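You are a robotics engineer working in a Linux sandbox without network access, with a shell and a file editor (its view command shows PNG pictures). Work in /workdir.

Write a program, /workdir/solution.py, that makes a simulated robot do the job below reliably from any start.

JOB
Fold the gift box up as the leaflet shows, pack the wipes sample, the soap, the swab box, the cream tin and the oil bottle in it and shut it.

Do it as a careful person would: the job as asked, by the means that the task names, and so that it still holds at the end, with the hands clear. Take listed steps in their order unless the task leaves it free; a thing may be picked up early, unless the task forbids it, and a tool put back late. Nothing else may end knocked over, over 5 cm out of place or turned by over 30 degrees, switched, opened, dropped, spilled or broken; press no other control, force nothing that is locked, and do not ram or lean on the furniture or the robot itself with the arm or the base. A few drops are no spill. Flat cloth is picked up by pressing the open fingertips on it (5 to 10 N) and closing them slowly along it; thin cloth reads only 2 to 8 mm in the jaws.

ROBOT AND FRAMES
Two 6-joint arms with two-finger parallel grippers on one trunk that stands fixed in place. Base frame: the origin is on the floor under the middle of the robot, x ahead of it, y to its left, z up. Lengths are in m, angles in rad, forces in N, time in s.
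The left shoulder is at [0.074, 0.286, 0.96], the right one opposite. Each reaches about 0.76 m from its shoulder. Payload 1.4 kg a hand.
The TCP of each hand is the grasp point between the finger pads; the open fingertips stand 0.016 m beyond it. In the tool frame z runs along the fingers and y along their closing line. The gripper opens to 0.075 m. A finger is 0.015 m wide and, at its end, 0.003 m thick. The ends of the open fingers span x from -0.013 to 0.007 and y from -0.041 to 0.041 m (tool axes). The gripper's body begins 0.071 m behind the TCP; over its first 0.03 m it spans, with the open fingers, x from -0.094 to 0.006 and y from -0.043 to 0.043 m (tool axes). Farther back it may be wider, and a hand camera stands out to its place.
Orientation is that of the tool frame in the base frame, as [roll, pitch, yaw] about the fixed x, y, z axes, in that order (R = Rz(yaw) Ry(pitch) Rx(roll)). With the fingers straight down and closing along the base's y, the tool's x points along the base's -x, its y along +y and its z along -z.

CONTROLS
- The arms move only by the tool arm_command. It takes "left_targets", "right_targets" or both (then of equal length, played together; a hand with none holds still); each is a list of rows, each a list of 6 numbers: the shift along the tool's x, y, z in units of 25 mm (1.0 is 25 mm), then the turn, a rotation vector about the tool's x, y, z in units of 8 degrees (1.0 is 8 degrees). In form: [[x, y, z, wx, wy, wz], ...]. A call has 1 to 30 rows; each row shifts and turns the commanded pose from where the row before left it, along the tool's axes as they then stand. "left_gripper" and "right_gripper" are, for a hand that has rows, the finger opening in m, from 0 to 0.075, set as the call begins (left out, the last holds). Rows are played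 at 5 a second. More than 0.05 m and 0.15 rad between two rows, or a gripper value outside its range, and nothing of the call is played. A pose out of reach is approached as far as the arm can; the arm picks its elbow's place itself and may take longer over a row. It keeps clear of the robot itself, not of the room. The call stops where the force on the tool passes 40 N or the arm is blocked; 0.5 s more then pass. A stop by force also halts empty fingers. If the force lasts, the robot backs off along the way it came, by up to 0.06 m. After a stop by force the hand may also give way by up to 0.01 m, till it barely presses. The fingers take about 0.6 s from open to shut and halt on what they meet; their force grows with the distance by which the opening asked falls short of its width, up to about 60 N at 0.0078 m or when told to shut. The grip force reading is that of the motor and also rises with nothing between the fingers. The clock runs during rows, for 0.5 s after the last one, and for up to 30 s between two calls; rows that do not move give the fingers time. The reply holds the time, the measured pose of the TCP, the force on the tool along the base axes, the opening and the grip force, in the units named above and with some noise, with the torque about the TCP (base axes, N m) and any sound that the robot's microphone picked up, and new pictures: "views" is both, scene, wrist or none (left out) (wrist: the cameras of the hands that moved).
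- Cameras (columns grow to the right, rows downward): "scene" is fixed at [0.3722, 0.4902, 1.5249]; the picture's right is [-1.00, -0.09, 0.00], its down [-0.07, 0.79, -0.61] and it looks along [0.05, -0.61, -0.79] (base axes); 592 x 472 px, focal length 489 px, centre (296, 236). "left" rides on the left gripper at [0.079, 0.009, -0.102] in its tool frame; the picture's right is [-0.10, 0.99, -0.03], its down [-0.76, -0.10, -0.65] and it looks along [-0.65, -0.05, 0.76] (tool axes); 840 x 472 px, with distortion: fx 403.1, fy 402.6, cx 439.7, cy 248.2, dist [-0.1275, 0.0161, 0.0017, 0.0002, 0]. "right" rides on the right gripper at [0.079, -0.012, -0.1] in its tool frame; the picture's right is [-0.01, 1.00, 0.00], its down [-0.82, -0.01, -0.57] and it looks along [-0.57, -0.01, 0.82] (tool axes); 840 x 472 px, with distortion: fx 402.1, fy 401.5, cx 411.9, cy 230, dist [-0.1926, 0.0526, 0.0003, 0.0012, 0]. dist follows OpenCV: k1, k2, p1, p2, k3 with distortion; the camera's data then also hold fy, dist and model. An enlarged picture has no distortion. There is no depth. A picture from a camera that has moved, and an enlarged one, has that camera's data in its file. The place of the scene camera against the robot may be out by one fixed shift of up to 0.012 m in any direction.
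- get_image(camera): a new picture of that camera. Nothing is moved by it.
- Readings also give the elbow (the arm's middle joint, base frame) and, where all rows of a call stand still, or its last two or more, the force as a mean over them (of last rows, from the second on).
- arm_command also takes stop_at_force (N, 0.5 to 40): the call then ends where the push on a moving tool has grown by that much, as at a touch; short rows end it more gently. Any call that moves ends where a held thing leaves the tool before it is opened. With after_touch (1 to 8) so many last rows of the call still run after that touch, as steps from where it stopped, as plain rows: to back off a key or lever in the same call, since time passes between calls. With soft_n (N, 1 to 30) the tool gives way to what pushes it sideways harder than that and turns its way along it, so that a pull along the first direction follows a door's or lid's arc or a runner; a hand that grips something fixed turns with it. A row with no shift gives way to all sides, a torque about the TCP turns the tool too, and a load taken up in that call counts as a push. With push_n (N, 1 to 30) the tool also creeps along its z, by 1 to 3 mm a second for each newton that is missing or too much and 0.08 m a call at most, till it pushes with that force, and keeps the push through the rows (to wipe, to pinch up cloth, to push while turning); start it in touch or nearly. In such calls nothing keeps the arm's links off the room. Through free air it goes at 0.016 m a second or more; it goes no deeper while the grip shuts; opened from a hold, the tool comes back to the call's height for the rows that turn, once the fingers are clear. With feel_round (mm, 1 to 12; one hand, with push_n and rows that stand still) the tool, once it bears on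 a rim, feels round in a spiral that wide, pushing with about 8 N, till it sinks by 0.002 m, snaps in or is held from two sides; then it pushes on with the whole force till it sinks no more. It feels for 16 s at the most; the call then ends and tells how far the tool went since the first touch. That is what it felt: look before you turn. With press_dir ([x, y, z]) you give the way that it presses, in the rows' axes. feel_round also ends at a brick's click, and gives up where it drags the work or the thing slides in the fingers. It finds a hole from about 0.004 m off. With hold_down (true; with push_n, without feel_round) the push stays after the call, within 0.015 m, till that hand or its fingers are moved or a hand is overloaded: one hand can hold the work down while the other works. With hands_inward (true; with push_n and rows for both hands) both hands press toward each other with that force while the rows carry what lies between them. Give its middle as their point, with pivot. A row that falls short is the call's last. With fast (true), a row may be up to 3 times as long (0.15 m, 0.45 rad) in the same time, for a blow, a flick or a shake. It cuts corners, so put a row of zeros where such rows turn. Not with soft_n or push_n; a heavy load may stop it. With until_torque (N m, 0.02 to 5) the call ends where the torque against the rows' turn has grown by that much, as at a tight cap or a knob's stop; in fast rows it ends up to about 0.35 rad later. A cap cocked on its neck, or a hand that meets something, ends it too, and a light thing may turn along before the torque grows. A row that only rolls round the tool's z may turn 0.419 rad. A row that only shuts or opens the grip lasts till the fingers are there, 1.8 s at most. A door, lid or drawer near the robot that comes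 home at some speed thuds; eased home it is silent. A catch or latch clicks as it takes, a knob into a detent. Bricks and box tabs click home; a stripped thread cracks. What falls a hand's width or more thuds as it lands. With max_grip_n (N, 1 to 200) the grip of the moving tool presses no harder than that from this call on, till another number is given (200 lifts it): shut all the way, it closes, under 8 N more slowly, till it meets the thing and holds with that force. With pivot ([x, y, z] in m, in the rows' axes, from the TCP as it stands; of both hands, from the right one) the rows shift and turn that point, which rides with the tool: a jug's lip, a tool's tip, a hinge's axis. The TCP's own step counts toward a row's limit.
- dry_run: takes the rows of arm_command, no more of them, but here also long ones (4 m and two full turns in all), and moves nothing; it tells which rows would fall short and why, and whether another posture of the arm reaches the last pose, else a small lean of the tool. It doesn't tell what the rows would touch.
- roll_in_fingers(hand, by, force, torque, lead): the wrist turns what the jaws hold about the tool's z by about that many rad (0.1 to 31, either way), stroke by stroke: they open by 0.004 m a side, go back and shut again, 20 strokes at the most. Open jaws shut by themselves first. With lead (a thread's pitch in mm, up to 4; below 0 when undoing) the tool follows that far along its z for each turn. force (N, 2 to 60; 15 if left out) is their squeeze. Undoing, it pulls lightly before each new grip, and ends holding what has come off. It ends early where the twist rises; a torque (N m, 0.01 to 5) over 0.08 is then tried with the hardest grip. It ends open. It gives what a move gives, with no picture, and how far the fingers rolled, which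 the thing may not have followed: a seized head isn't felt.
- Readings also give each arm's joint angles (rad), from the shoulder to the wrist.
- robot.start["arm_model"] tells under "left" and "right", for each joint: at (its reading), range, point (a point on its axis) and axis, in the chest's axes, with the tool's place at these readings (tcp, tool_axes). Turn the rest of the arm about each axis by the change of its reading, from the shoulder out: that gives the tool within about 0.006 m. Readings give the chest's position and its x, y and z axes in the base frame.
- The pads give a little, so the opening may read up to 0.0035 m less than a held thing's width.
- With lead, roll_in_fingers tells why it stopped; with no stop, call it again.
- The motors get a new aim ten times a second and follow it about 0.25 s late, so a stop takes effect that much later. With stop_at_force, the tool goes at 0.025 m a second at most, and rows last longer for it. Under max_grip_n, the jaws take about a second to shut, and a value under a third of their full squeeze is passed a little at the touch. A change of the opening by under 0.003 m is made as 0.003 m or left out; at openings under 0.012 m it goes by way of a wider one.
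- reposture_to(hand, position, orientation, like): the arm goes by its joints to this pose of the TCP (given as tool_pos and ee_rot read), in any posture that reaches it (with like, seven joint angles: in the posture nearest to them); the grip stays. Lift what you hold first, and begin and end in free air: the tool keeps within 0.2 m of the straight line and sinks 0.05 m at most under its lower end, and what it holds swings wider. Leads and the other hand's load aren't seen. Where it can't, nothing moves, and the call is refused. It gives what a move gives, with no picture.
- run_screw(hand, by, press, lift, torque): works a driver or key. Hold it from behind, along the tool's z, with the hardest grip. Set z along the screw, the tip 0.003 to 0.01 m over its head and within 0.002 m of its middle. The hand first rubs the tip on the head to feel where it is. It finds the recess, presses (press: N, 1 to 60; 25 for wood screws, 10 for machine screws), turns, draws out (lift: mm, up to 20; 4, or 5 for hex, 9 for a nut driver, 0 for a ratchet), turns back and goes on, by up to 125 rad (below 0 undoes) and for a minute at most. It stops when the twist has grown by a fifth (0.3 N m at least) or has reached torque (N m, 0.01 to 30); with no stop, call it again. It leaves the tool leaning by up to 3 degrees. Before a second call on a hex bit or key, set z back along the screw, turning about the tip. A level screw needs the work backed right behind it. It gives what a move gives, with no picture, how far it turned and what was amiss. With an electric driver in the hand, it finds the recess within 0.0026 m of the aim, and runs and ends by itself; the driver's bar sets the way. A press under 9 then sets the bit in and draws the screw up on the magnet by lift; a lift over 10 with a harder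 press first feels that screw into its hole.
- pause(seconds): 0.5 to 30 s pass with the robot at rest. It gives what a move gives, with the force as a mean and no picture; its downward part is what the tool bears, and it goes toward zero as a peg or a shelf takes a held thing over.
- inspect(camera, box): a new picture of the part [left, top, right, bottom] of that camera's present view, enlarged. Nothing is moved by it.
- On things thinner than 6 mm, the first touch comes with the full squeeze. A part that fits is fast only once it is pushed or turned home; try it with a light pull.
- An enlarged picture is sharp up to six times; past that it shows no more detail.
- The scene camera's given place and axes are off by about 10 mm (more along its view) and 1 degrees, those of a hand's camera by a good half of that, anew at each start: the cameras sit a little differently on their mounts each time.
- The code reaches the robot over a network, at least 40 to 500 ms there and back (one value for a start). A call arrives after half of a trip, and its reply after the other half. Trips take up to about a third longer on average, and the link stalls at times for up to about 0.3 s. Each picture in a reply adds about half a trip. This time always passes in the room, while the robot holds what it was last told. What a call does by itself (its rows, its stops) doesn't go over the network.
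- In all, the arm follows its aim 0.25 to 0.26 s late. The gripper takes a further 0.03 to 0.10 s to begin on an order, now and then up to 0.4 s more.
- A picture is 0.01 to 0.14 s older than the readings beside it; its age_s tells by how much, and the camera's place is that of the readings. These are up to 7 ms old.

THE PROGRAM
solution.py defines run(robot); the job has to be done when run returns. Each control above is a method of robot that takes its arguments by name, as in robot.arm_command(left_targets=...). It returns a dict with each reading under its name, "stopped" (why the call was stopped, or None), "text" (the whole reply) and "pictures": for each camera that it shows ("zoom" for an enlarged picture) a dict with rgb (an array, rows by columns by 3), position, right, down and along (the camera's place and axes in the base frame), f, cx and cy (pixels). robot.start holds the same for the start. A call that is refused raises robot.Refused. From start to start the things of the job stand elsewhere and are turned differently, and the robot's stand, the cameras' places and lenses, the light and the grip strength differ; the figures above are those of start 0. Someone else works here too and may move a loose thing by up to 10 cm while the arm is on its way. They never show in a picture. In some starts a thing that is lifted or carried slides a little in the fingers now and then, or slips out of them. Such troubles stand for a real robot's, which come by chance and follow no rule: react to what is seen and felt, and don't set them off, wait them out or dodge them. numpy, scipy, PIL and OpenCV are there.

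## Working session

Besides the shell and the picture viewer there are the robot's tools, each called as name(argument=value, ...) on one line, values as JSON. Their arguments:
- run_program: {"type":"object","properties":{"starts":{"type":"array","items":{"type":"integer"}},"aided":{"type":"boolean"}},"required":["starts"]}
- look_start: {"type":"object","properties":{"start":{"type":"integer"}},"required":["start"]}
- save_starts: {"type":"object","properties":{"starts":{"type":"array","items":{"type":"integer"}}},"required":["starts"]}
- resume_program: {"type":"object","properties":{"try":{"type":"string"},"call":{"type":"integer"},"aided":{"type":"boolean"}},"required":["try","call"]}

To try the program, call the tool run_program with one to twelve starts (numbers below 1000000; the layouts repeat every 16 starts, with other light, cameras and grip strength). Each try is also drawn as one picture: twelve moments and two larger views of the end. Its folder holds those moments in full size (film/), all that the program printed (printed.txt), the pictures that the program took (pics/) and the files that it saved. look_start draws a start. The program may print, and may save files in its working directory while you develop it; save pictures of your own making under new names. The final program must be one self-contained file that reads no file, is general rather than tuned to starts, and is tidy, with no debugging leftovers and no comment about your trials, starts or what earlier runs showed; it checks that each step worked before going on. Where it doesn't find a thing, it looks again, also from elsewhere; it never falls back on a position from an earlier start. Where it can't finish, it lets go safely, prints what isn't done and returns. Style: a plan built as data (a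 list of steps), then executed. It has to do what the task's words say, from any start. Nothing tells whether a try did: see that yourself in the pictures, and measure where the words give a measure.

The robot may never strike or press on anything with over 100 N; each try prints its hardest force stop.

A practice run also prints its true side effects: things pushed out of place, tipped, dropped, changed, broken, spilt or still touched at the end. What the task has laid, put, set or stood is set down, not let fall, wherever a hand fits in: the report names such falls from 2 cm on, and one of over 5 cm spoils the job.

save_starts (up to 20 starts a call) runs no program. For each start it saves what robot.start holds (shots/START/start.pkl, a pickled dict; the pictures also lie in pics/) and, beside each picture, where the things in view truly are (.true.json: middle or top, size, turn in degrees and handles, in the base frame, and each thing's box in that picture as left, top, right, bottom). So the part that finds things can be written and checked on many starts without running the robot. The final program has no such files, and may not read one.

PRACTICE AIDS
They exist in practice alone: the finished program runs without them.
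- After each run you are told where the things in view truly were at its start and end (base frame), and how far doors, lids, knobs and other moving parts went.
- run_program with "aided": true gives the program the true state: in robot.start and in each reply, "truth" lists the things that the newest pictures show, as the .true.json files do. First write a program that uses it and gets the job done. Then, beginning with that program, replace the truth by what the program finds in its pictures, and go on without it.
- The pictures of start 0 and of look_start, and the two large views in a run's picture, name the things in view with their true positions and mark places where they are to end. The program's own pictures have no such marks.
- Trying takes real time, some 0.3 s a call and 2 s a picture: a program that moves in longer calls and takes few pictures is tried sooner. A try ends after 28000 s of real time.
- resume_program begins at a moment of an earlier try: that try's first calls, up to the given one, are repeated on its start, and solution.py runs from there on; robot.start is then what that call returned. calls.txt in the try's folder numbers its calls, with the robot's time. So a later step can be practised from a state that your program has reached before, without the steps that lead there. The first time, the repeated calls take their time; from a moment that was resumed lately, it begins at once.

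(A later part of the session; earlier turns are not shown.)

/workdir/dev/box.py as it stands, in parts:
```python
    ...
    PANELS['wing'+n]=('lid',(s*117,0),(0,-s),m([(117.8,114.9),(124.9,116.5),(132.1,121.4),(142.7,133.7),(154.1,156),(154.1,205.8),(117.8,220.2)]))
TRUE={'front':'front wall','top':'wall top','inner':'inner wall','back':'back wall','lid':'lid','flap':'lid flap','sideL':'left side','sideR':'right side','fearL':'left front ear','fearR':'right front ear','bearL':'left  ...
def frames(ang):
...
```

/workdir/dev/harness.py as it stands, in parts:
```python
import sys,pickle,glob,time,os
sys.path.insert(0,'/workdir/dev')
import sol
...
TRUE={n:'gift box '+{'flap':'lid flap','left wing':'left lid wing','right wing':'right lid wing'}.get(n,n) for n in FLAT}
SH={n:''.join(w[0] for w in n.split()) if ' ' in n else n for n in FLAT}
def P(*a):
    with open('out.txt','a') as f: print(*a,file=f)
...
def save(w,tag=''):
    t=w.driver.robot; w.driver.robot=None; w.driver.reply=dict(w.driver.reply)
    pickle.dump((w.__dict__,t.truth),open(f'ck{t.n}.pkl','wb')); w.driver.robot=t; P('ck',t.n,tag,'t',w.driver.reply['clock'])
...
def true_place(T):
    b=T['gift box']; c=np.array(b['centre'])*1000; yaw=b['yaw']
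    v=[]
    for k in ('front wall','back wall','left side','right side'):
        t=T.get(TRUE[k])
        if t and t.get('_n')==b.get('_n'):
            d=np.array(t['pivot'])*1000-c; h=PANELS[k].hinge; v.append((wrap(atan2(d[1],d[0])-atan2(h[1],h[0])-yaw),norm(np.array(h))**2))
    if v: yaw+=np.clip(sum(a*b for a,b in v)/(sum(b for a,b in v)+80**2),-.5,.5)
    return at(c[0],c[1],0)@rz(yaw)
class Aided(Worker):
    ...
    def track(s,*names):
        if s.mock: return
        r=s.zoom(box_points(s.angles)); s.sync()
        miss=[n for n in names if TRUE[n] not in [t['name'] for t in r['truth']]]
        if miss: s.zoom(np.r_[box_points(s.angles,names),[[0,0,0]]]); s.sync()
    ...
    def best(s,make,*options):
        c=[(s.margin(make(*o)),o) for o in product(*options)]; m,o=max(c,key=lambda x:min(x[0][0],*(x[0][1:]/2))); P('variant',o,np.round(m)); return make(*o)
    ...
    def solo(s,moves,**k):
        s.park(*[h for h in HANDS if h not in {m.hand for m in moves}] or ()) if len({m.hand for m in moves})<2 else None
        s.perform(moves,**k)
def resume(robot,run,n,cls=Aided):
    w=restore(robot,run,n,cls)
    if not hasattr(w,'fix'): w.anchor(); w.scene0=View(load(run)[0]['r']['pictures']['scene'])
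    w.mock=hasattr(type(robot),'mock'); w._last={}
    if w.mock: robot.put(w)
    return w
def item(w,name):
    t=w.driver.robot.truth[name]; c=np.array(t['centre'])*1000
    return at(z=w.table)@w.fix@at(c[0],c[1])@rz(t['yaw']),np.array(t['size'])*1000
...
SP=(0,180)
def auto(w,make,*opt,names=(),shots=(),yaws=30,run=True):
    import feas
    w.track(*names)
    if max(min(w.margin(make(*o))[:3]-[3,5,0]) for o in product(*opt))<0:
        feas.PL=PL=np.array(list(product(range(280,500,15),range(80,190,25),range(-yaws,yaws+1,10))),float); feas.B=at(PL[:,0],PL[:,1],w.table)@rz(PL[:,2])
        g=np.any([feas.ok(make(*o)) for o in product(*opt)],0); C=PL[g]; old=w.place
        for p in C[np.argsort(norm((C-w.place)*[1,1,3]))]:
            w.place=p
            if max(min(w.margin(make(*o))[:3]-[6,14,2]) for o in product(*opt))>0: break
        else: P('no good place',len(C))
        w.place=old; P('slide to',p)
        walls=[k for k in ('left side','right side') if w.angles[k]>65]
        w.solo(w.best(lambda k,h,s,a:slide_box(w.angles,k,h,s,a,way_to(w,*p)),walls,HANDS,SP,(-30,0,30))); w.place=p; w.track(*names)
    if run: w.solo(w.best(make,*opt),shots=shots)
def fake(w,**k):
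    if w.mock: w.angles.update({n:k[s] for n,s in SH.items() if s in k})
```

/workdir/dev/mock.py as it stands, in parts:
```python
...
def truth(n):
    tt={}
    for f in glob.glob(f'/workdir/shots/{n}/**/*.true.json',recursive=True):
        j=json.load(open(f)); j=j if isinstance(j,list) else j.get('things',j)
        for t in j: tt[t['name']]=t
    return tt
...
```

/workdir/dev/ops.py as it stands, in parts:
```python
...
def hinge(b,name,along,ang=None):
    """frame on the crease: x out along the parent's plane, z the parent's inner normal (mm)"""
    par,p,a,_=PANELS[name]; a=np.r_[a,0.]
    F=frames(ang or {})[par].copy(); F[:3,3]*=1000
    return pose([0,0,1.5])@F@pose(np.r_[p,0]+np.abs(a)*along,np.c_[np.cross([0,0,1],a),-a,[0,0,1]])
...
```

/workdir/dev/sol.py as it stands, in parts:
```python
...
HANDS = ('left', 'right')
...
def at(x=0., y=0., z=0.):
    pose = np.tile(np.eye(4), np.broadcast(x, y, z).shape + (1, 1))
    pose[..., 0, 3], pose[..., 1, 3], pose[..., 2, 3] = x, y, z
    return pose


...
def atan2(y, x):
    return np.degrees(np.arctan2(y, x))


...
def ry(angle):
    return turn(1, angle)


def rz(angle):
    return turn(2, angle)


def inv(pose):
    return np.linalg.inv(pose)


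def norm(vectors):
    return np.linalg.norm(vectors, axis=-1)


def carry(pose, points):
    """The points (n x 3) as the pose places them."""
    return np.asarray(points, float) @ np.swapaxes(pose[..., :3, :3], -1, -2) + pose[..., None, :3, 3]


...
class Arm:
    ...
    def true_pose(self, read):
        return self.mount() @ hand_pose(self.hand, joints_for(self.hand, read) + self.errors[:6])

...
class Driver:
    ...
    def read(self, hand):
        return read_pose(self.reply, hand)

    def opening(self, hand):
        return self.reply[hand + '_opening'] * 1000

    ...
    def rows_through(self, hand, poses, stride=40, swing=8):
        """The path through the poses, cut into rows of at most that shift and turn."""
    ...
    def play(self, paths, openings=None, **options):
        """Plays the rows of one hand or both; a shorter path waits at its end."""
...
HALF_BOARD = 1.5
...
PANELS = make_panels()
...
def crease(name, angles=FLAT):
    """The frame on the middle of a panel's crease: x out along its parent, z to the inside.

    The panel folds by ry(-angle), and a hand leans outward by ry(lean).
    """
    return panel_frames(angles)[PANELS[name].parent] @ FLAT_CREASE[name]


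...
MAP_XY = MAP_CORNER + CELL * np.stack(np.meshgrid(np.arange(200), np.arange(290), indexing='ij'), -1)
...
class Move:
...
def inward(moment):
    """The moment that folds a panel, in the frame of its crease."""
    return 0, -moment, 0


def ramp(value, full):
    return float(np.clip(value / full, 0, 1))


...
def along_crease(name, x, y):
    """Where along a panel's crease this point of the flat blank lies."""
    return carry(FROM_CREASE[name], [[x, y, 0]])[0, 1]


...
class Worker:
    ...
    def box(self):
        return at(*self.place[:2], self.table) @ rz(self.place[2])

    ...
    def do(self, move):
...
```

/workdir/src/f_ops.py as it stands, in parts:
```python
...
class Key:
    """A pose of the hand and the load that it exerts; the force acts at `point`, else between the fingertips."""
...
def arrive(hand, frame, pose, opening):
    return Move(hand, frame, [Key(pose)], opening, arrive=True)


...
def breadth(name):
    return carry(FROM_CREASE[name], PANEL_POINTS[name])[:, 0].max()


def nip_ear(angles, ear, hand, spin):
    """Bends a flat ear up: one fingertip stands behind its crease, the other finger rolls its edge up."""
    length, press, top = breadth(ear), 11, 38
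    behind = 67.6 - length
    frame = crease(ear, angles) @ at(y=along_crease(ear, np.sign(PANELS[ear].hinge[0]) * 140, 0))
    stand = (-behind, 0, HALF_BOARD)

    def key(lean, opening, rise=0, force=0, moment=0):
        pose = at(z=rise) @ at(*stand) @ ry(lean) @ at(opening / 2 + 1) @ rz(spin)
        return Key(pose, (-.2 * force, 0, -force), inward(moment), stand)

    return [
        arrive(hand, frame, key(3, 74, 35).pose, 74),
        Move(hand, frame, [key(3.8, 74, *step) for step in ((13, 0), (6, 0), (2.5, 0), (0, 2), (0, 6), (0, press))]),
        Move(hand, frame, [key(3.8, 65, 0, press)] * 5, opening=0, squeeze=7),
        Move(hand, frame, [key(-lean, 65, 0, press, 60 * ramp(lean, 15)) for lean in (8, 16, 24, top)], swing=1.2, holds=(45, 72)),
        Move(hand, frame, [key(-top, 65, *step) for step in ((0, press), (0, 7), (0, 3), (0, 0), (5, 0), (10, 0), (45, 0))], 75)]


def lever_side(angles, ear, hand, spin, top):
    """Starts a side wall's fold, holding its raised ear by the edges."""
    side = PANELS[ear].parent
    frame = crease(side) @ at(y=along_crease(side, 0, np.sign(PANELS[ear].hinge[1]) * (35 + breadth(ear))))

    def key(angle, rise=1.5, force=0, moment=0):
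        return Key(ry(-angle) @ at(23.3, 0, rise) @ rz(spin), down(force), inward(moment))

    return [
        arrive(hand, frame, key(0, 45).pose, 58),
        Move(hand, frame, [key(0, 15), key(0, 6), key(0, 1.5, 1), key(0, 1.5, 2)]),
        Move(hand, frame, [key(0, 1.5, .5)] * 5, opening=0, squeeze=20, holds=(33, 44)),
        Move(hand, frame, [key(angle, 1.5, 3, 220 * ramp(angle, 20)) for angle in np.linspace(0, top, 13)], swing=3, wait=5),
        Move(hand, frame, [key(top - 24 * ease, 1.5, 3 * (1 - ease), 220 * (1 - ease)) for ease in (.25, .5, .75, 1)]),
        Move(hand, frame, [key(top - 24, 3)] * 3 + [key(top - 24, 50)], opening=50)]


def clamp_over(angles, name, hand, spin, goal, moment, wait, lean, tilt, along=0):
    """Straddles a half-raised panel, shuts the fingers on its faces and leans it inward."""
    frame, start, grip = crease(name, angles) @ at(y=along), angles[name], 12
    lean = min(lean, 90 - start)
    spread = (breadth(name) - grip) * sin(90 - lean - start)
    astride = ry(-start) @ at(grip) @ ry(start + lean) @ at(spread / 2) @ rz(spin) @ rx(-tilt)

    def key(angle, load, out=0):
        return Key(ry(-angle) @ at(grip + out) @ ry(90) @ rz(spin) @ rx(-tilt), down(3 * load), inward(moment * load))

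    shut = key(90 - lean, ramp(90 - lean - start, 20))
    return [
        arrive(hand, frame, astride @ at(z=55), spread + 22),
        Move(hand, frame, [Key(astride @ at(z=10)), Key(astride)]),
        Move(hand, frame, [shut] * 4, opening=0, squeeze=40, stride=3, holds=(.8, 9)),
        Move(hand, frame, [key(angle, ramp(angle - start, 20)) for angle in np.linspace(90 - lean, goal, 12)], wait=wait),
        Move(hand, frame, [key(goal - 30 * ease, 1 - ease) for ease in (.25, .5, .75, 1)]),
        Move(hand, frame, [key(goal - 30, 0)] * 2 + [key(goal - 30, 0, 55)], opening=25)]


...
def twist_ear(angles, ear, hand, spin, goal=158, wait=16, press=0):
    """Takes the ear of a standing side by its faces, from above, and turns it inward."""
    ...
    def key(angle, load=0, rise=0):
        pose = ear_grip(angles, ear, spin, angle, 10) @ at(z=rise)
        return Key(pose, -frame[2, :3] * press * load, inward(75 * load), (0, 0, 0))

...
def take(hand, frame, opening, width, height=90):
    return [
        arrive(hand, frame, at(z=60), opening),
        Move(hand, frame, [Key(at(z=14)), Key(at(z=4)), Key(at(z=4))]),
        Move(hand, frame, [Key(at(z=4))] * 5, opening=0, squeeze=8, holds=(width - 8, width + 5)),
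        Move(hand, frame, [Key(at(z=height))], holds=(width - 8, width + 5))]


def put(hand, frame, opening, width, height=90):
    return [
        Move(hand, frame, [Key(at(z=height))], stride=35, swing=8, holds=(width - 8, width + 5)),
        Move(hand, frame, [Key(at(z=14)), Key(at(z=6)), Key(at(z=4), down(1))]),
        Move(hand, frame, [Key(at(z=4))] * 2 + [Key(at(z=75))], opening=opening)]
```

resume_program(try="032_start11", call=56, aided=true)

```text
start 11: the program ran to its end; ended at 153 s after 19 calls; force stops 0; side effects: gift left back ear is still touched; picture: runs/034_start11/film.png
truly, at the start (base frame, m): gift box middle [0.465, 0.118, 0.733], turned 4.0 degrees; wipes sample middle [0.37, -0.156, 0.742], turned -147.0 degrees; gift box inside top [0.465, 0.12, 0.734], turned 4.0 degrees; soap middle [0.539, -0.197, 0.741], turned 61.0 degrees; swab box middle [0.269, -0.135, 0.74], turned -178.0 degrees; cream tin middle [0.5, -0.087, 0.74], turned 157.0 degrees; oil bottle middle [0.271, 0.061, 0.74], turned -46.0 degrees; gift box left side middle [0.322, 0.107, 0.733], turned to -0.0 degrees (shut 90.0, open 0.0); gift box left front ear middle [0.329, 0.018, 0.733], turned to -0.0 degrees (shut 90.0, open 0.0); gift box left back ear middle [0.315, 0.193, 0.733], turned to 0.0 degrees (shut 90.0, open 0.0); gift box front wall middle [0.472, 0.031, 0.733], turned to -0.1 degrees (shut 90.0, open 0.0); gift box back wall middle [0.459, 0.204, 0.733], turned to -0.0 degrees (shut 90.0, open 0.0); gift box wall top middle [0.474, 0.006, 0.733], turned to 0.0 degrees (shut 90.0, open 0.0); gift box left lid wing middle [0.319, 0.278, 0.733], turned to 0.0 degrees (shut 90.0, open 0.0); gift box inner wall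 middle [0.476, -0.02, 0.733], turned to 0.0 degrees (shut 90.0, open 0.0); gift box lid middle [0.452, 0.286, 0.733], turned to 0.1 degrees (shut 90.0, open 0.0)
truly, at the end (base frame, m): gift box middle [0.466, 0.118, 0.733], turned 4.0 degrees; wipes sample middle [0.37, -0.156, 0.742], turned -147.0 degrees; gift box inside top [0.465, 0.119, 0.734], turned 4.0 degrees; swab box middle [0.269, -0.135, 0.74], turned -178.0 degrees; cream tin middle [0.5, -0.087, 0.74], turned 157.0 degrees; oil bottle middle [0.271, 0.061, 0.74], turned -46.0 degrees; gift box left back ear middle [0.316, 0.193, 0.734], turned to 2.5 degrees (shut 90.0, open 0.0); gift box left side middle [0.322, 0.107, 0.733], turned to -0.0 degrees (shut 90.0, open 0.0); gift box left lid wing middle [0.32, 0.279, 0.733], turned to -0.0 degrees (shut 90.0, open 0.0); gift box back wall middle [0.459, 0.204, 0.733], turned to 0.0 degrees (shut 90.0, open 0.0); gift box left front ear middle [0.328, 0.018, 0.733], turned to 0.0 degrees (shut 90.0, open 0.0); gift box lid middle [0.454, 0.286, 0.733], turned to 0.0 degrees (shut 90.0, open 0.0); gift box front wall middle [0.472, 0.031, 0.733], turned to -0.0 degrees (shut 90.0, open 0.0); gift box lid flap middle [0.448, 0.363, 0.733], turned to -0.0 degrees (shut 90.0, open 0.0); gift box wall top middle [0.474, 0.005, 0.733], turned to 0.0 degrees (shut 90.0, open 0.0); gift box inner wall middle [0.475, -0.02, 0.733], turned to 0.0 degrees (shut 90.0, open 0.0)
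truly, parts that move: gift box left side turns from 90 (shut) to 0 (open) degrees: -0 at the start, -0 to -0 on the way, -0 at the end; gift box left front ear turns from 90 (shut) to 0 (open) degrees: -0 at the start, -0 to -0 on the way, 0 at the end; gift box left back ear turns from 90 (shut) to 0 (open) degrees: 0 at the start, 0 to 15.5 on the way, 2.5 at the end; gift box front wall turns from 90 (shut) to 0 (open) degrees: -0.1 at the start, -0.1 to 0 on the way, -0 at the end; gift box back wall turns from 90 (shut) to 0 (open) degrees: -0 at the start, -0 to -0 on the way, 0 at the end; gift box wall top turns from 90 (shut) to 0 (open) degrees: 0 at the start, 0 to 0 on the way, 0 at the end; gift box left lid wing turns from 90 (shut) to 0 (open) degrees: 0 at the start, -0.1 to 0 on the way, -0 at the end; gift box inner wall turns from 90 (shut) to 0 (open) degrees: 0 at the start, 0 to 0 on the way, 0 at the end
```

```bash
cd /workdir && dev/o
```

```text
== 034_start11
59 1 l d[1 2 3] 1deg F [0 2 -14] o74.8 g0 (465, 118, 733, 4, 0)
down lean 2.5 tilt 0.4 [-13.9 3.2] [60.8 0.] M -0.51 o74.8 g0 0.0
2 lean 1.1 tilt 0.5 [-14.4 1.6] [60.6 0.2] M -0.47 o75.0 g0 0.0
0 lean -0.1 tilt 0.4 [-15. 0.4] [59.8 0.6] M 0.16 o74.8 g0 0.0
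2 lean 0.3 tilt 0.8 [-13.8 0.5] [61. 0.1] M -0.47 o74.8 g0 0.0
4 lean 2.4 tilt 0.6 [-14.3 0.8] [60.5 -2.3] M -0.51 o74.8 g0 0.1
6 lean 4.2 tilt 0.6 [-13.9 3.1] [60.5 -2.4] M -0.60 o74.6 g0 0.1
8 lean 5.8 tilt 0.1 [-13.4 5.3] [60.8 -2.2] M -0.78 o74.6 g0 0.1
6 lean 4.8 tilt 0.4 [-14.5 4.2] [60.1 -2.1] M -0.51 o74.8 g0 0.1
bite lean 2.8 tilt 0.6 [-0.4 0.6] [55.4 -2.1] M -0.05 o55.9 g5 0.1
4 lean 2.0 tilt 0.3 [1.2 0.6] [54.5 -1.2] M 0.21 o53.4 g8 1.0
2 lean 0.3 tilt 0.3 [1. 0.5] [54.4 0.2] M 0.31 o53.4 g8 2.8
0 lean -2.0 tilt 0.2 [0.7 0.4] [54.1 2.3] M 0.32 o53.4 g7 5.2
-2 lean -3.9 tilt 0.3 [0.8 0.6] [53.8 4.3] M 0.33 o53.2 g8 7.2
-5 lean -7.2 tilt 0.2 [0.8 0.8] [53.4 7.4] M 0.25 o53.0 g6 10.7
-10 lean -11.7 tilt 0.7 [0.5 1.] [52.3 11.7] M 0.31 o52.9 g6 15.5
-20 lean -20.1 tilt 0.8 [3.6 1.7] [27.7 10.5] M -0.00 o25.7 g0 2.5
```

```bash
cd /workdir
python - <<'P'
s=open('/workdir/src/f_ops.py').read()
s=s.replace("np.sign(PANELS[ear].hinge[0]) * 140, 0))","np.sign(PANELS[ear].hinge[0]) * (148 if 'back' in ear else 142), 0))").replace("breadth(ear), 11, 38","breadth(ear), 13, 38").replace("opening=0, squeeze=7)","opening=0, squeeze=9)")
s=s.replace("[Key(astride @ at(z=10)), Key(astride)])","[Key(astride @ at(z=z)) for z in (16, 8, 4, 0)])")
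open('/workdir/src/f_ops.py','w').write(s)
P
cat > solution.py <<'E'
import sys; sys.path.insert(0,'/workdir/dev')
from harness import *
def run(robot):
    w=resume(robot,'032_start11',56); TI=(0,28,-14)
    T,size=item(w,'oil bottle'); G=at(450,-235,w.table)
    w.solo(w.best(lambda h,s:take(h,inv(w.box)@T@rz(90+s),60,34)+put(h,inv(w.box)@G@rz(90),50,34),['right'],SP))
    w.fixed[norm(MAP_XY-T[:2,3])<60]=0
    for side in ('left','right'):
        ear=side+' back ear'; S=side+' side'; far=side=='right'; k=dict(names=(ear,S))
        for i in range(3):
            try: auto(w,lambda h,s:nip_ear(w.angles,ear,h,s),HANDS,SP,**k); break
            except Mishap: w.driver.play({h:w.driver.rows_through(h,[at(z=70)@w.driver.commanded[h]],15) for h in HANDS},{h:75 for h in HANDS})
        auto(w,lambda h,s:lever_side(w.angles,ear,h,s,70 if far else 45),HANDS,SP,**k); fake(w,**{SH[S]:35}); save(w,'lever')
        auto(w,lambda h,s,t:clamp_over(w.angles,S,h,s,133,220,22,15 if far else 30,t),HANDS,SP,TI,**k); fake(w,**{SH[S]:80})
        save(w,side)
    for e,press in (('right back ear',0),('right front ear',7)):
        auto(w,lambda h,s:twist_ear(w.angles,e,h,s,press=press),HANDS,SP,names=(e,'right side'),shots=(3,)); save(w,e)
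E
dev/build; python dev/mock.py 11 2>&1 | grep -E "ok|TIGHT|Error"
```

```text
ok 83 calls 334 s
TIGHT 3 right [12. -7. 79.] [ 75.4  65.6 -38.7  61.9  -8.5 -14.9]
TIGHT 4 right [10. -7. 76.] [ 76.3  61.3 -42.8  70.5  -8.5 -14. ]
TIGHT 1 right [11. -9. 77.] [ 75.6  64.6 -39.1  63.3  -8.5 -14.7]
TIGHT 2 right [12. -7. 79.] [ 75.4  65.6 -38.7  61.9  -8.5 -14.9]
```

resume_program(try="032_start11", call=56, aided=true)

```text
start 11: the program crashed; ended at 168 s after 16 calls; force stops 0; side effects: none; picture: runs/035_start11/film.png
truly, at the start (base frame, m): gift box middle [0.465, 0.118, 0.733], turned 4.0 degrees; wipes sample middle [0.37, -0.156, 0.742], turned -147.0 degrees; gift box inside top [0.465, 0.12, 0.734], turned 4.0 degrees; soap middle [0.539, -0.197, 0.741], turned 61.0 degrees; swab box middle [0.269, -0.135, 0.74], turned -178.0 degrees; cream tin middle [0.5, -0.087, 0.74], turned 157.0 degrees; oil bottle middle [0.271, 0.061, 0.74], turned -46.0 degrees; gift box left side middle [0.322, 0.107, 0.733], turned to -0.0 degrees (shut 90.0, open 0.0); gift box left front ear middle [0.329, 0.018, 0.733], turned to -0.0 degrees (shut 90.0, open 0.0); gift box left back ear middle [0.315, 0.193, 0.733], turned to 0.0 degrees (shut 90.0, open 0.0); gift box front wall middle [0.472, 0.031, 0.733], turned to -0.1 degrees (shut 90.0, open 0.0); gift box back wall middle [0.459, 0.204, 0.733], turned to -0.0 degrees (shut 90.0, open 0.0); gift box wall top middle [0.474, 0.006, 0.733], turned to 0.0 degrees (shut 90.0, open 0.0); gift box left lid wing middle [0.319, 0.278, 0.733], turned to 0.0 degrees (shut 90.0, open 0.0); gift box inner wall middle [0.476, -0.02, 0.733], turned to 0.0 degrees (shut 90.0, open 0.0); gift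 box lid middle [0.452, 0.286, 0.733], turned to 0.1 degrees (shut 90.0, open 0.0)
truly, at the end (base frame, m): gift box middle [0.467, 0.109, 0.733], turned 7.0 degrees; wipes sample middle [0.37, -0.156, 0.742], turned -147.0 degrees; gift box inside top [0.467, 0.111, 0.734], turned 7.0 degrees; soap middle [0.539, -0.197, 0.741], turned 61.0 degrees; swab box middle [0.269, -0.135, 0.74], turned -178.0 degrees; cream tin middle [0.5, -0.087, 0.74], turned 157.0 degrees; oil bottle middle [0.443, -0.236, 0.74], turned -1.0 degrees; gift box left back ear middle [0.314, 0.177, 0.734], turned to 3.2 degrees (shut 90.0, open 0.0); gift box left side middle [0.324, 0.092, 0.733], turned to -0.0 degrees (shut 90.0, open 0.0); gift box left lid wing middle [0.314, 0.263, 0.733], turned to 0.0 degrees (shut 90.0, open 0.0); gift box back wall middle [0.457, 0.195, 0.733], turned to -0.0 degrees (shut 90.0, open 0.0); gift box left front ear middle [0.335, 0.003, 0.733], turned to 0.0 degrees (shut 90.0, open 0.0); gift box lid middle [0.447, 0.276, 0.733], turned to 0.0 degrees (shut 90.0, open 0.0); gift box front wall middle [0.478, 0.023, 0.733], turned to -0.0 degrees (shut 90.0, open 0.0); gift box wall top middle [0.481, -0.003, 0.733], turned to 0.0 degrees (shut 90.0, open 0.0); gift box lid flap middle [0.438, 0.353, 0.733], turned to 0.0 degrees (shut 90.0, open 0.0)
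truly, parts that move: gift box left side turns from 90 (shut) to 0 (open) degrees: -0 at the start, -0 to -0 on the way, -0 at the end; gift box left front ear turns from 90 (shut) to 0 (open) degrees: -0 at the start, -0 to -0 on the way, 0 at the end; gift box left back ear turns from 90 (shut) to 0 (open) degrees: 0 at the start, 0 to 3.2 on the way, 3.2 at the end; gift box front wall turns from 90 (shut) to 0 (open) degrees: -0.1 at the start, -0.1 to -0 on the way, -0 at the end; gift box back wall turns from 90 (shut) to 0 (open) degrees: -0 at the start, -0 to -0 on the way, -0 at the end; gift box wall top turns from 90 (shut) to 0 (open) degrees: 0 at the start, 0 to 0 on the way, 0 at the end; gift box left lid wing turns from 90 (shut) to 0 (open) degrees: 0 at the start, 0 to 0 on the way, 0 at the end; gift box inner wall turns from 90 (shut) to 0 (open) degrees: 0 at the start, 0 to 0 on the way, 0 at the end
Traceback (most recent call last):
  File "solution.py", line 11, in run
    try: auto(w,lambda h,s:nip_ear(w.angles,ear,h,s),HANDS,SP,**k); break
         ~~~~^^^^^^^^^^^^^^^^^^^^^^^^^^^^^^^^^^^^^^^^^^^^^^^^^^^^^
  File "/workdir/dev/harness.py", line 119, in auto
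    if run: w.solo(w.best(make,*opt),shots=shots)
            ~~~~~~^^^^^^^^^^^^^^^^^^^^^^^^^^^^^^^
  File "/workdir/dev/harness.py", line 94, in solo
    s.perform(moves,**k)
    ~~~~~~~~~^^^^^^^^^^^
  File "/workdir/dev/harness.py", line 78, in perform
    if m.holds and not s.mock and not m.holds[0]<s.driver.opening(m.hand)<m.holds[1]: raise Mishap('lost')
                                                                                      ^^^^^^^^^^^^^^^^^^^^
sol.Mishap: lost

During handling of the above exception, another exception occurred:

Traceback (most recent call last):
  File "solution.py", line 12, in run
    except Mishap: w.driver.play({h:w.driver.rows_through(h,[at(z=70)@w.driver.commanded[h]],15) for h in HANDS},{h:75 for h in HANDS})
                   ~~~~~~~~~~~~~^^^^^^^^^^^^^^^^^^^^^^^^^^^^^^^^^^^^^^^^^^^^^^^^^^^^^^^^^^^^^^^^^^^^^^^^^^^^^^^^^^^^^^^^^^^^^^^^^^^^^^^
  File "/workdir/dev/sol.py", line 251, in play
    raise Mishap(f"a move ended early ({self.reply['stopped'] or short[0]})")
sol.Mishap: a move ended early (right hand out of reach, approached as far as the arm can: row 3 (row 3: joint 4 at its end (1 is at the shoulder); short by 0.008 m and 0.0 rad))
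```

```bash
cd /workdir && dev/o | tail -n +9
```

```text
variant ('left', 0) [17. 47. 372. 99.]
69 1 l d[0 2 0] 2deg F [-1 1 -11] o74.8 g0
70 2 l d[-1 6 0] 2deg F [0 -2 -11] o66.0 g7 (465, 120, 733, 4, 0)
71 3 l d[2 -9 -20] 4deg F [1 -2 -5] o0.0 g35 lbe=3
```

```bash
cd /workdir && cat > solution.py <<'E'
import sys; sys.path.insert(0,'/workdir/dev')
from harness import *
def run(robot):
    w=resume(robot,'032_start11',56); h='left'
    for ear,spin,x,G,N in (('left back ear',0,148,9,13),('left front ear',180,142,12,16)):
        w.track(ear); behind=67.6-breadth(ear); frame=crease(ear)@at(y=along_crease(ear,-x,0)); stand=(-behind,0,1.5)
        def key(lean,opening,rise=0,force=0,moment=0):
            return Key(at(z=rise)@at(*stand)@ry(lean)@at(opening/2+1)@rz(spin),(-.2*force,0,-force),inward(moment),stand)
        def tell(tag):
            H=inv(w.box@frame)@w.arms[h].true_pose(w.driver.read(h))@rz(spin); o=w.driver.opening(h); r=w.driver.reply; a=w.driver.robot.truth[TRUE[ear]]['now']
            A,B=carry(H,[[-o/2,0,0],[o/2,0,0]])
            P(tag,'l%.1f t%.1f'%(atan2(H[0,2],H[2,2]),atan2(H[1,2],H[2,2])),A[::2],carry(ry(a),[B])[0,::2],np.round(-(w.box@frame)[:3,:3].T@r[h+'_ft_force'])[::2],'o%.1f g%.1f'%(o,r[h+'_grip_force']),a)
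        w.solo(nip_ear(w.angles,ear,h,spin)[:2]); w.do(Move(h,frame,[key(3.8,74,0,N)])); tell('down')
        w.do(Move(h,frame,[key(3.8,65,0,N)]*6,0,G)); tell('bite')
        for l in range(0,-40,-3):
            w.do(Move(h,frame,[key(l,65,0,N,60*ramp(-l,15))],swing=1.2)); tell(l)
            if w.driver.opening(h)<40: break
        w.do(Move(h,frame,[key(l,65,0,5),key(l,65,2),key(l,65,50)],75)); tell('off')
E
```

```text
(no output)
```

resume_program(try="032_start11", call=56, aided=true)

```text
start 11: the program ran to its end; ended at 160 s after 23 calls; force stops 0; side effects: none; picture: runs/036_start11/film.png
truly, at the start (base frame, m): gift box middle [0.465, 0.118, 0.733], turned 4.0 degrees; wipes sample middle [0.37, -0.156, 0.742], turned -147.0 degrees; gift box inside top [0.465, 0.12, 0.734], turned 4.0 degrees; soap middle [0.539, -0.197, 0.741], turned 61.0 degrees; swab box middle [0.269, -0.135, 0.74], turned -178.0 degrees; cream tin middle [0.5, -0.087, 0.74], turned 157.0 degrees; oil bottle middle [0.271, 0.061, 0.74], turned -46.0 degrees; gift box left side middle [0.322, 0.107, 0.733], turned to -0.0 degrees (shut 90.0, open 0.0); gift box left front ear middle [0.329, 0.018, 0.733], turned to -0.0 degrees (shut 90.0, open 0.0); gift box left back ear middle [0.315, 0.193, 0.733], turned to 0.0 degrees (shut 90.0, open 0.0); gift box front wall middle [0.472, 0.031, 0.733], turned to -0.1 degrees (shut 90.0, open 0.0); gift box back wall middle [0.459, 0.204, 0.733], turned to -0.0 degrees (shut 90.0, open 0.0); gift box wall top middle [0.474, 0.006, 0.733], turned to 0.0 degrees (shut 90.0, open 0.0); gift box left lid wing middle [0.319, 0.278, 0.733], turned to 0.0 degrees (shut 90.0, open 0.0); gift box inner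 wall middle [0.476, -0.02, 0.733], turned to 0.0 degrees (shut 90.0, open 0.0); gift box lid middle [0.452, 0.286, 0.733], turned to 0.1 degrees (shut 90.0, open 0.0)
truly, at the end (base frame, m): gift box middle [0.464, 0.122, 0.733], turned 3.0 degrees; wipes sample middle [0.37, -0.156, 0.742], turned -147.0 degrees; gift box inside top [0.464, 0.123, 0.734], turned 3.0 degrees; soap middle [0.539, -0.197, 0.741], turned 61.0 degrees; swab box middle [0.269, -0.135, 0.74], turned -178.0 degrees; cream tin middle [0.5, -0.087, 0.74], turned 157.0 degrees; oil bottle middle [0.271, 0.061, 0.74], turned -46.0 degrees; gift box left front ear middle [0.324, 0.025, 0.733], turned to 0.0 degrees (shut 90.0, open 0.0); gift box left side middle [0.32, 0.114, 0.733], turned to -0.0 degrees (shut 90.0, open 0.0); gift box front wall middle [0.468, 0.035, 0.733], turned to 0.0 degrees (shut 90.0, open 0.0); gift box wall top middle [0.469, 0.009, 0.733], turned to 0.0 degrees (shut 90.0, open 0.0); gift box inner wall middle [0.471, -0.016, 0.733], turned to -0.0 degrees (shut 90.0, open 0.0); gift box left back ear middle [0.316, 0.2, 0.733], turned to 0.2 degrees (shut 90.0, open 0.0); gift box back wall middle [0.459, 0.208, 0.733], turned to -0.0 degrees (shut 90.0, open 0.0); gift box left lid wing middle [0.322, 0.286, 0.733], turned to 0.0 degrees (shut 90.0, open 0.0); gift box right front ear middle [0.612, 0.04, 0.733], turned to 0.0 degrees (shut 90.0, open 0.0)
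truly, parts that move: gift box left side turns from 90 (shut) to 0 (open) degrees: -0 at the start, -0.1 to -0 on the way, -0 at the end; gift box left front ear turns from 90 (shut) to 0 (open) degrees: -0 at the start, -0 to 12.5 on the way, 0 at the end; gift box left back ear turns from 90 (shut) to 0 (open) degrees: 0 at the start, 0 to 11.5 on the way, 0.2 at the end; gift box front wall turns from 90 (shut) to 0 (open) degrees: -0.1 at the start, -0.1 to -0 on the way, 0 at the end; gift box back wall turns from 90 (shut) to 0 (open) degrees: -0 at the start, -0 to -0 on the way, -0 at the end; gift box wall top turns from 90 (shut) to 0 (open) degrees: 0 at the start, 0 to 0 on the way, 0 at the end; gift box left lid wing turns from 90 (shut) to 0 (open) degrees: 0 at the start, 0 to 0 on the way, 0 at the end; gift box inner wall turns from 90 (shut) to 0 (open) degrees: 0 at the start, 0 to 0 on the way, -0 at the end
```

```bash
cd /workdir && dev/o
```

```text
== 036_start11
59 1 l d[0 2 0] 2deg F [0 2 -14] o74.8 g0 (465, 118, 733, 4, 0)
down l2.5 t0.4 [-13.9 0.9] [60.9 -2.4] [3. -13.] o74.8 g0.1 0.0
bite l2.2 t0.4 [-10.1 0.3] [55.5 -2.2] [-3. -12.] o65.6 g7.9 0.0
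0 l-0.5 t0.1 [-10. 0.4] [55.4 -2.4] [-4. -16.] o65.5 g7.9 3.4
-3 l-3.9 t0.1 [-10.2 0.3] [55.3 -2.7] [-4. -14.] o65.5 g6.6 7.7
-6 l-6.8 t0.1 [-10. 0.4] [55.3 -3.] [-4. -13.] o65.3 g5.7 11.5
-9 l-9.0 t0.3 [-5.9 0.9] [37.5 7.7] [-1. -12.] o44.0 g0.0 0.1
-12 l-10.9 t0.5 [-2.5 1.] [25.1 6.3] [0. -11.] o28.1 g0.0 0.1
off l-13.1 t0.1 [-15.2 48.7] [57.6 65.3] [-1. 0.] o74.5 g0.1 0.2
70 1 l d[2 4 0] 0deg F [1 -1 -14] o74.5 g0
down l3.5 t0.3 [-12.8 1.3] [61.4 -3.3] [1. -16.] o74.3 g0.1 0.0
bite l2.9 t0.0 [-6.7 -0.1] [56.4 -3.3] [-3. -15.] o63.2 g10.1 0.0
0 l-0.1 t-0.5 [-7. 0.] [56. -3.] [-5. -19.] o63.1 g9.2 3.2
-3 l-3.0 t-0.5 [-7.2 -0.2] [55.7 -3.2] [-4. -18.] o62.9 g8.0 6.5
-6 l-5.8 t-0.5 [-7.3 0.] [55.4 -3.] [-4. -19.] o62.7 g8.2 9.7
-9 l-9.2 t-0.5 [-4.5 0.4] [53.9 -2.] [-3. -14.] o58.3 g8.1 12.5
-12 l-11.7 t-0.3 [-2.2 -0.1] [41.3 9.] [-1. -17.] o44.4 g0.1 0.0
-15 l-13.6 t-0.3 [0.2 -0.] [26.5 6.3] [0. -17.] o27.0 g0.0 0.0
off l-15.4 t1.0 [-12.5 48.2] [59.4 68.] [1. 1.] o74.6 g0.0 0.0
```

```bash
cd /workdir
sed -i 's/(-.2\*force,0,-force),inward(moment)/(-lat*force,0,-force),inward(moment)/; s/def key(lean,opening,rise=0,force=0,moment=0)/def key(lean,opening,rise=0,force=0,moment=0,lat=.5)/; s/148,9,13)/148,11,20)/; s/142,12,16)/142,14,20)/; s/key(3.8,74,0,N)/key(3.8,74,0,N,0,.2)/; s/60\*ramp/120*ramp/; s/range(0,-40,-3)/(0,-6,-9,-12,-18,-26,-38)/' solution.py
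```

```text
(no output)
```

resume_program(try="032_start11", call=56, aided=true)

```text
start 11: the program ran to its end; ended at 169 s after 24 calls; force stops 0; side effects: none; picture: runs/037_start11/film.png
truly, at the start (base frame, m): gift box middle [0.465, 0.118, 0.733], turned 4.0 degrees; wipes sample middle [0.37, -0.156, 0.742], turned -147.0 degrees; gift box inside top [0.465, 0.12, 0.734], turned 4.0 degrees; soap middle [0.539, -0.197, 0.741], turned 61.0 degrees; swab box middle [0.269, -0.135, 0.74], turned -178.0 degrees; cream tin middle [0.5, -0.087, 0.74], turned 157.0 degrees; oil bottle middle [0.271, 0.061, 0.74], turned -46.0 degrees; gift box left side middle [0.322, 0.107, 0.733], turned to -0.0 degrees (shut 90.0, open 0.0); gift box left front ear middle [0.329, 0.018, 0.733], turned to -0.0 degrees (shut 90.0, open 0.0); gift box left back ear middle [0.315, 0.193, 0.733], turned to 0.0 degrees (shut 90.0, open 0.0); gift box front wall middle [0.472, 0.031, 0.733], turned to -0.1 degrees (shut 90.0, open 0.0); gift box back wall middle [0.459, 0.204, 0.733], turned to -0.0 degrees (shut 90.0, open 0.0); gift box wall top middle [0.474, 0.006, 0.733], turned to 0.0 degrees (shut 90.0, open 0.0); gift box left lid wing middle [0.319, 0.278, 0.733], turned to 0.0 degrees (shut 90.0, open 0.0); gift box inner wall middle [0.476, -0.02, 0.733], turned to 0.0 degrees (shut 90.0, open 0.0); gift box lid middle [0.452, 0.286, 0.733], turned to 0.1 degrees (shut 90.0, open 0.0)
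truly, at the end (base frame, m): gift box middle [0.467, 0.108, 0.733], turned 5.0 degrees; wipes sample middle [0.37, -0.156, 0.742], turned -147.0 degrees; gift box inside top [0.467, 0.109, 0.734], turned 5.0 degrees; soap middle [0.539, -0.197, 0.741], turned 61.0 degrees; swab box middle [0.269, -0.135, 0.74], turned -178.0 degrees; cream tin middle [0.5, -0.087, 0.74], turned 157.0 degrees; oil bottle middle [0.271, 0.061, 0.74], turned -46.0 degrees; gift box left front ear middle [0.332, 0.007, 0.74], turned to 15.1 degrees (shut 90.0, open 0.0); gift box left side middle [0.324, 0.094, 0.733], turned to -0.0 degrees (shut 90.0, open 0.0); gift box front wall middle [0.475, 0.021, 0.733], turned to 0.0 degrees (shut 90.0, open 0.0); gift box wall top middle [0.477, -0.005, 0.733], turned to -0.0 degrees (shut 90.0, open 0.0); gift box inner wall middle [0.48, -0.03, 0.733], turned to -0.0 degrees (shut 90.0, open 0.0); gift box left back ear middle [0.316, 0.18, 0.733], turned to 0.9 degrees (shut 90.0, open 0.0); gift box back wall middle [0.459, 0.194, 0.733], turned to -0.1 degrees (shut 90.0, open 0.0); gift box left lid wing middle [0.318, 0.266, 0.733], turned to 0.0 degrees (shut 90.0, open 0.0); gift box lid middle [0.452, 0.275, 0.733], turned to 0.0 degrees (shut 90.0, open 0.0)
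truly, parts that move: gift box left side turns from 90 (shut) to 0 (open) degrees: -0 at the start, -0.1 to -0 on the way, -0 at the end; gift box left front ear turns from 90 (shut) to 0 (open) degrees: -0 at the start, -0 to 40.1 on the way, 15.1 at the end; gift box left back ear turns from 90 (shut) to 0 (open) degrees: 0 at the start, 0 to 11.4 on the way, 0.9 at the end; gift box front wall turns from 90 (shut) to 0 (open) degrees: -0.1 at the start, -0.1 to -0 on the way, 0 at the end; gift box back wall turns from 90 (shut) to 0 (open) degrees: -0 at the start, -0.1 to -0 on the way, -0.1 at the end; gift box wall top turns from 90 (shut) to 0 (open) degrees: 0 at the start, 0 to 0 on the way, -0 at the end; gift box left lid wing turns from 90 (shut) to 0 (open) degrees: 0 at the start, 0 to 0 on the way, 0 at the end; gift box inner wall turns from 90 (shut) to 0 (open) degrees: 0 at the start, 0 to 0 on the way, -0 at the end
```

```bash
cd /workdir && dev/o
```

```text
== 037_start11
59 1 l d[1 2 0] 1deg F [1 2 -14] o74.8 g0 (465, 118, 733, 4, 0)
down l1.9 t0.8 [-12.9 -0.3] [61.6 -2.7] [3. -22.] o74.6 g0.1 0.0
bite l2.5 t0.3 [-14.4 0.3] [53.7 -2.7] [-7. -19.] o68.2 g12.0 0.1
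0 l2.4 t0.1 [-25.8 0.5] [38.6 -2.3] [-4. -14.] o64.4 g9.0 0.1
-6 l-1.5 t-0.1 [-33.6 0.3] [28. -0.4] [-5. -15.] o61.5 g8.6 4.7
-9 l-4.2 t-0.2 [-33.5 0.3] [28.1 0.9] [-6. -17.] o61.4 g8.0 7.9
-12 l-7.0 t-0.0 [-34.1 0.5] [27.6 2.5] [-7. -17.] o61.2 g7.0 11.4
-18 l-9.8 t0.3 [-30.2 0.8] [-13.6 3.8] [-3. -15.] o16.8 g0.0 0.7
off l-18.0 t-0.6 [-19.6 46.6] [52.9 69.] [-0. 0.] o75.0 g0.1 0.9
70 1 l d[2 3 1] 0deg F [0 -2 -12] o74.8 g0 (469, 94, 733, 5, 0)
down l3.2 t1.0 [-13.1 -0.] [61.4 -4.2] [1. -23.] o74.6 g0.1 0.1
bite l3.7 t1.1 [-14.1 -1.2] [50.4 -5.4] [-7. -21.] o64.6 g8.7 -0.0
0 l2.8 t0.7 [-22.7 -1.4] [40.7 -5.1] [-9. -23.] o63.6 g11.3 0.9
-6 l-2.9 t0.2 [-24.9 -1.6] [38. -3.1] [-9. -24.] o63.1 g10.0 7.1
-9 l-5.8 t0.5 [-25.3 -1.6] [37.7 -2.] [-9. -25.] o63.1 g8.9 10.3
-12 l-9.0 t0.5 [-25.2 -1.9] [37.5 -1.2] [-7. -25.] o62.7 g16.1 14.0
-18 l-15.0 t0.7 [-25.4 -1.9] [37.6 1.] [-6. -26.] o62.4 g14.0 20.7
-26 l-23.2 t0.6 [-25.3 -2.5] [38.1 3.3] [-5. -26.] o61.7 g9.9 29.8
-38 l-36.2 t0.3 [-20.1 -2.1] [38. 7.6] [-5. -23.] o54.9 g16.8 40.1
off l-38.2 t0.6 [-15.2 47.1] [66.6 78.8] [-1. 0.] o75.0 g0.1 15.1
```

```bash
cd /workdir
python - <<'P'
s=open('/workdir/src/f_ops.py').read()
a=s.index('    length, press, top = breadth(ear)'); b=s.index('def lever_side')
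s=s[:a]+'''    behind, press, top = 11, 21, 34
    span = behind + breadth(ear)
    frame = crease(ear, angles) @ at(y=along_crease(ear, np.sign(PANELS[ear].hinge[0]) * (148 if 'back' in ear else 142), 0))
    stand = (-behind, 0, HALF_BOARD)

    def key(lean, opening, rise=0, force=0, moment=0):
        pose = at(z=rise) @ at(*stand) @ ry(lean) @ at(opening / 2 + 1) @ rz(spin)
        return Key(pose, (-.27 * force, 0, -force), inward(moment), stand)

    landing = ((13, 0), (6, 0), (2.5, 0), (0, 2), (0, 6), (0, 11), (0, 16), (0, press))
    return [
        arrive(hand, frame, key(3, span + 5, 35).pose, span + 5),
        Move(hand, frame, [key(3.6, span + 5, *step) for step in landing]),
        Move(hand, frame, [key(3.6, span - 2, 0, press)] * 6, opening=0, squeeze=16),
        Move(hand, frame, [key(-lean, span - 2, 0, press, 120 * ramp(lean, 15)) for lean in (8, 16, 24, top)], swing=1.2, holds=(45, 72)),
        Move(hand, frame, [key(-top, span - 2, *step) for step in (*landing[::-1], (45, 0))], opening=75)]


'''+s[b:]
s=s.replace("inward(75 * load)","inward(130 * load)")
open('/workdir/src/f_ops.py','w').write(s)
P
cat > solution.py <<'E'
import sys; sys.path.insert(0,'/workdir/dev')
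from harness import *
def run(robot):
    w=resume(robot,'032_start11',56); TI=(0,28,-14)
    T,size=item(w,'oil bottle'); G=at(450,-235,w.table)
    w.solo(w.best(lambda h,s:take(h,inv(w.box)@T@rz(90+s),60,34)+put(h,inv(w.box)@G@rz(90),50,34),['right'],SP))
    w.fixed[norm(MAP_XY-T[:2,3])<60]=0
    for side in ('left','right'):
        ear=side+' back ear'; S=side+' side'; far=side=='right'; k=dict(names=(ear,S))
        for i in range(3):
            try: auto(w,lambda h,s:nip_ear(w.angles,ear,h,s),['left'],SP,**k); break
            except Mishap: h='left'; w.driver.play({h:w.driver.rows_through(h,[at(z=70)@w.driver.commanded[h]],15)},{h:75})
        auto(w,lambda h,s:lever_side(w.angles,ear,h,s,70 if far else 45),HANDS,SP,**k); fake(w,**{SH[S]:35}); save(w,'lever')
        auto(w,lambda h,s,t:clamp_over(w.angles,S,h,s,133,220,22,15 if far else 30,t),HANDS,SP,TI,**k); fake(w,**{SH[S]:80})
        save(w,side)
    for e,press in (('right back ear',0),('right front ear',7)):
        auto(w,lambda h,s:twist_ear(w.angles,e,h,s,press=press),HANDS,SP,names=(e,'right side'),shots=(3,)); save(w,e)
E
dev/build; python dev/mock.py 11 2>&1 | grep -E "ok|TIGHT|Error|slide"
```

```text
ok 77 calls 323 s
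slide to [340. 155.   0.]
TIGHT 3 right [10. -7. 76.] [ 75.5  67.3 -42.2  63.7  -8.5 -14.8]
TIGHT 4 right [ 8. -7. 72.] [ 76.5  63.3 -46.7  72.4  -8.5 -13.8]
slide to [385. 130.  10.]
TIGHT 1 right [10. -9. 74.] [ 75.7  66.4 -42.6  65.1  -8.5 -14.6]
TIGHT 2 right [10. -7. 76.] [ 75.5  67.3 -42.2  63.7  -8.5 -14.8]
TIGHT 3 right [12. -2. 83.] [ 74.8  65.3 -38.2  61.4  -8.4 -16.7]
slide to [355. 180.   0.]
```

```bash
cd /workdir && sed -i 's/range(280,500,15),range(80,190,25)/range(350,500,10),range(80,190,25)/' dev/harness.py;  python dev/mock.py 11 2>&1 | grep -E "ok|TIGHT|Error|slide|good"
```

```text
ok 82 calls 332 s
slide to [350. 180.   0.]
slide to [400. 155.  10.]
slide to [380. 155.  10.]
slide to [350. 180.   0.]
```

resume_program(try="032_start11", call=56, aided=true)

```text
start 11: the program crashed; ended at 201 s after 28 calls; force stops 1, the hardest at 52 N; side effects: none; picture: runs/038_start11/film.png
truly, at the start (base frame, m): gift box middle [0.465, 0.118, 0.733], turned 4.0 degrees; wipes sample middle [0.37, -0.156, 0.742], turned -147.0 degrees; gift box inside top [0.465, 0.12, 0.734], turned 4.0 degrees; soap middle [0.539, -0.197, 0.741], turned 61.0 degrees; swab box middle [0.269, -0.135, 0.74], turned -178.0 degrees; cream tin middle [0.5, -0.087, 0.74], turned 157.0 degrees; oil bottle middle [0.271, 0.061, 0.74], turned -46.0 degrees; gift box left side middle [0.322, 0.107, 0.733], turned to -0.0 degrees (shut 90.0, open 0.0); gift box left front ear middle [0.329, 0.018, 0.733], turned to -0.0 degrees (shut 90.0, open 0.0); gift box left back ear middle [0.315, 0.193, 0.733], turned to 0.0 degrees (shut 90.0, open 0.0); gift box front wall middle [0.472, 0.031, 0.733], turned to -0.1 degrees (shut 90.0, open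 0.0); gift box back wall middle [0.459, 0.204, 0.733], turned to -0.0 degrees (shut 90.0, open 0.0); gift box wall top middle [0.474, 0.006, 0.733], turned to 0.0 degrees (shut 90.0, open 0.0); gift box left lid wing middle [0.319, 0.278, 0.733], turned to 0.0 degrees (shut 90.0, open 0.0); gift box inner wall middle [0.476, -0.02, 0.733], turned to 0.0 degrees (shut 90.0, open 0.0); gift box lid middle [0.452, 0.286, 0.733], turned to 0.1 degrees (shut 90.0, open 0.0)
truly, at the end (base frame, m): gift box middle [0.468, 0.112, 0.733], turned 5.0 degrees; wipes sample middle [0.37, -0.156, 0.742], turned -147.0 degrees; gift box inside top [0.468, 0.114, 0.734], turned 5.0 degrees; soap middle [0.539, -0.197, 0.741], turned 61.0 degrees; swab box middle [0.269, -0.135, 0.74], turned -178.0 degrees; cream tin middle [0.5, -0.087, 0.74], turned 157.0 degrees; oil bottle middle [0.444, -0.236, 0.74], turned 0.0 degrees; gift box left side middle [0.326, 0.101, 0.741], turned to 20.6 degrees (shut 90.0, open 0.0); gift box left back ear middle [0.321, 0.187, 0.745], turned to 11.3 degrees (shut 90.0, open 0.0); gift box left front ear middle [0.333, 0.012, 0.741], turned to 0.0 degrees (shut 90.0, open 0.0); gift box left lid wing middle [0.322, 0.272, 0.733], turned to 0.0 degrees (shut 90.0, open 0.0); gift box back wall middle [0.462, 0.199, 0.733], turned to -0.0 degrees (shut 90.0, open 0.0); gift box front wall middle [0.475, 0.026, 0.733], turned to -0.0 degrees (shut 90.0, open 0.0); gift box wall top middle [0.477, 0.0, 0.733], turned to 0.0 degrees (shut 90.0, open 0.0); gift box inner wall middle [0.479, -0.025, 0.733], turned to 0.0 degrees (shut 90.0, open 0.0); gift box lid middle [0.455, 0.28, 0.733], turned to 0.0 degrees (shut 90.0, open 0.0)
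truly, parts that move: gift box left side turns from 90 (shut) to 0 (open) degrees: -0 at the start, -0.1 to 44.2 on the way, 20.6 at the end; gift box left front ear turns from 90 (shut) to 0 (open) degrees: -0 at the start, -0 to -0 on the way, 0 at the end; gift box left back ear turns from 90 (shut) to 0 (open) degrees: 0 at the start, 0 to 37.9 on the way, 11.3 at the end; gift box front wall turns from 90 (shut) to 0 (open) degrees: -0.1 at the start, -0.1 to -0 on the way, -0 at the end; gift box back wall turns from 90 (shut) to 0 (open) degrees: -0 at the start, -0 to 0.1 on the way, -0 at the end; gift box wall top turns from 90 (shut) to 0 (open) degrees: 0 at the start, 0 to 0 on the way, 0 at the end; gift box left lid wing turns from 90 (shut) to 0 (open) degrees: 0 at the start, 0 to 0 on the way, 0 at the end; gift box inner wall turns from 90 (shut) to 0 (open) degrees: 0 at the start, 0 to 0 on the way, 0 at the end
Traceback (most recent call last):
  File "solution.py", line 14, in run
    auto(w,lambda h,s,t:clamp_over(w.angles,S,h,s,133,220,22,15 if far else 30,t),HANDS,SP,TI,**k); fake(w,**{SH[S]:80})
    ~~~~^^^^^^^^^^^^^^^^^^^^^^^^^^^^^^^^^^^^^^^^^^^^^^^^^^^^^^^^^^^^^^^^^^^^^^^^^^^^^^^^^^^^^^^^^^
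  File "/workdir/dev/harness.py", line 119, in auto
    if run: w.solo(w.best(make,*opt),shots=shots)
            ~~~~~~^^^^^^^^^^^^^^^^^^^^^^^^^^^^^^^
  File "/workdir/dev/harness.py", line 94, in solo
    s.perform(moves,**k)
    ~~~~~~~~~^^^^^^^^^^^
  File "/workdir/dev/harness.py", line 75, in perform
    try: s.do(m)
         ~~~~^^^
  File "/workdir/dev/sol.py", line 1085, in do
    self.driver.play({move.hand: rows})
    ~~~~~~~~~~~~~~~~^^^^^^^^^^^^^^^^^^^
  File "/workdir/dev/sol.py", line 251, in play
    raise Mishap(f"a move ended early ({self.reply['stopped'] or short[0]})")
sol.Mishap: a move ended early (stopped in row 5 (left hand): the force on the tool passed its limit at 52 N (the readings are from after the stop); the commanded pose is now the measured one)
```

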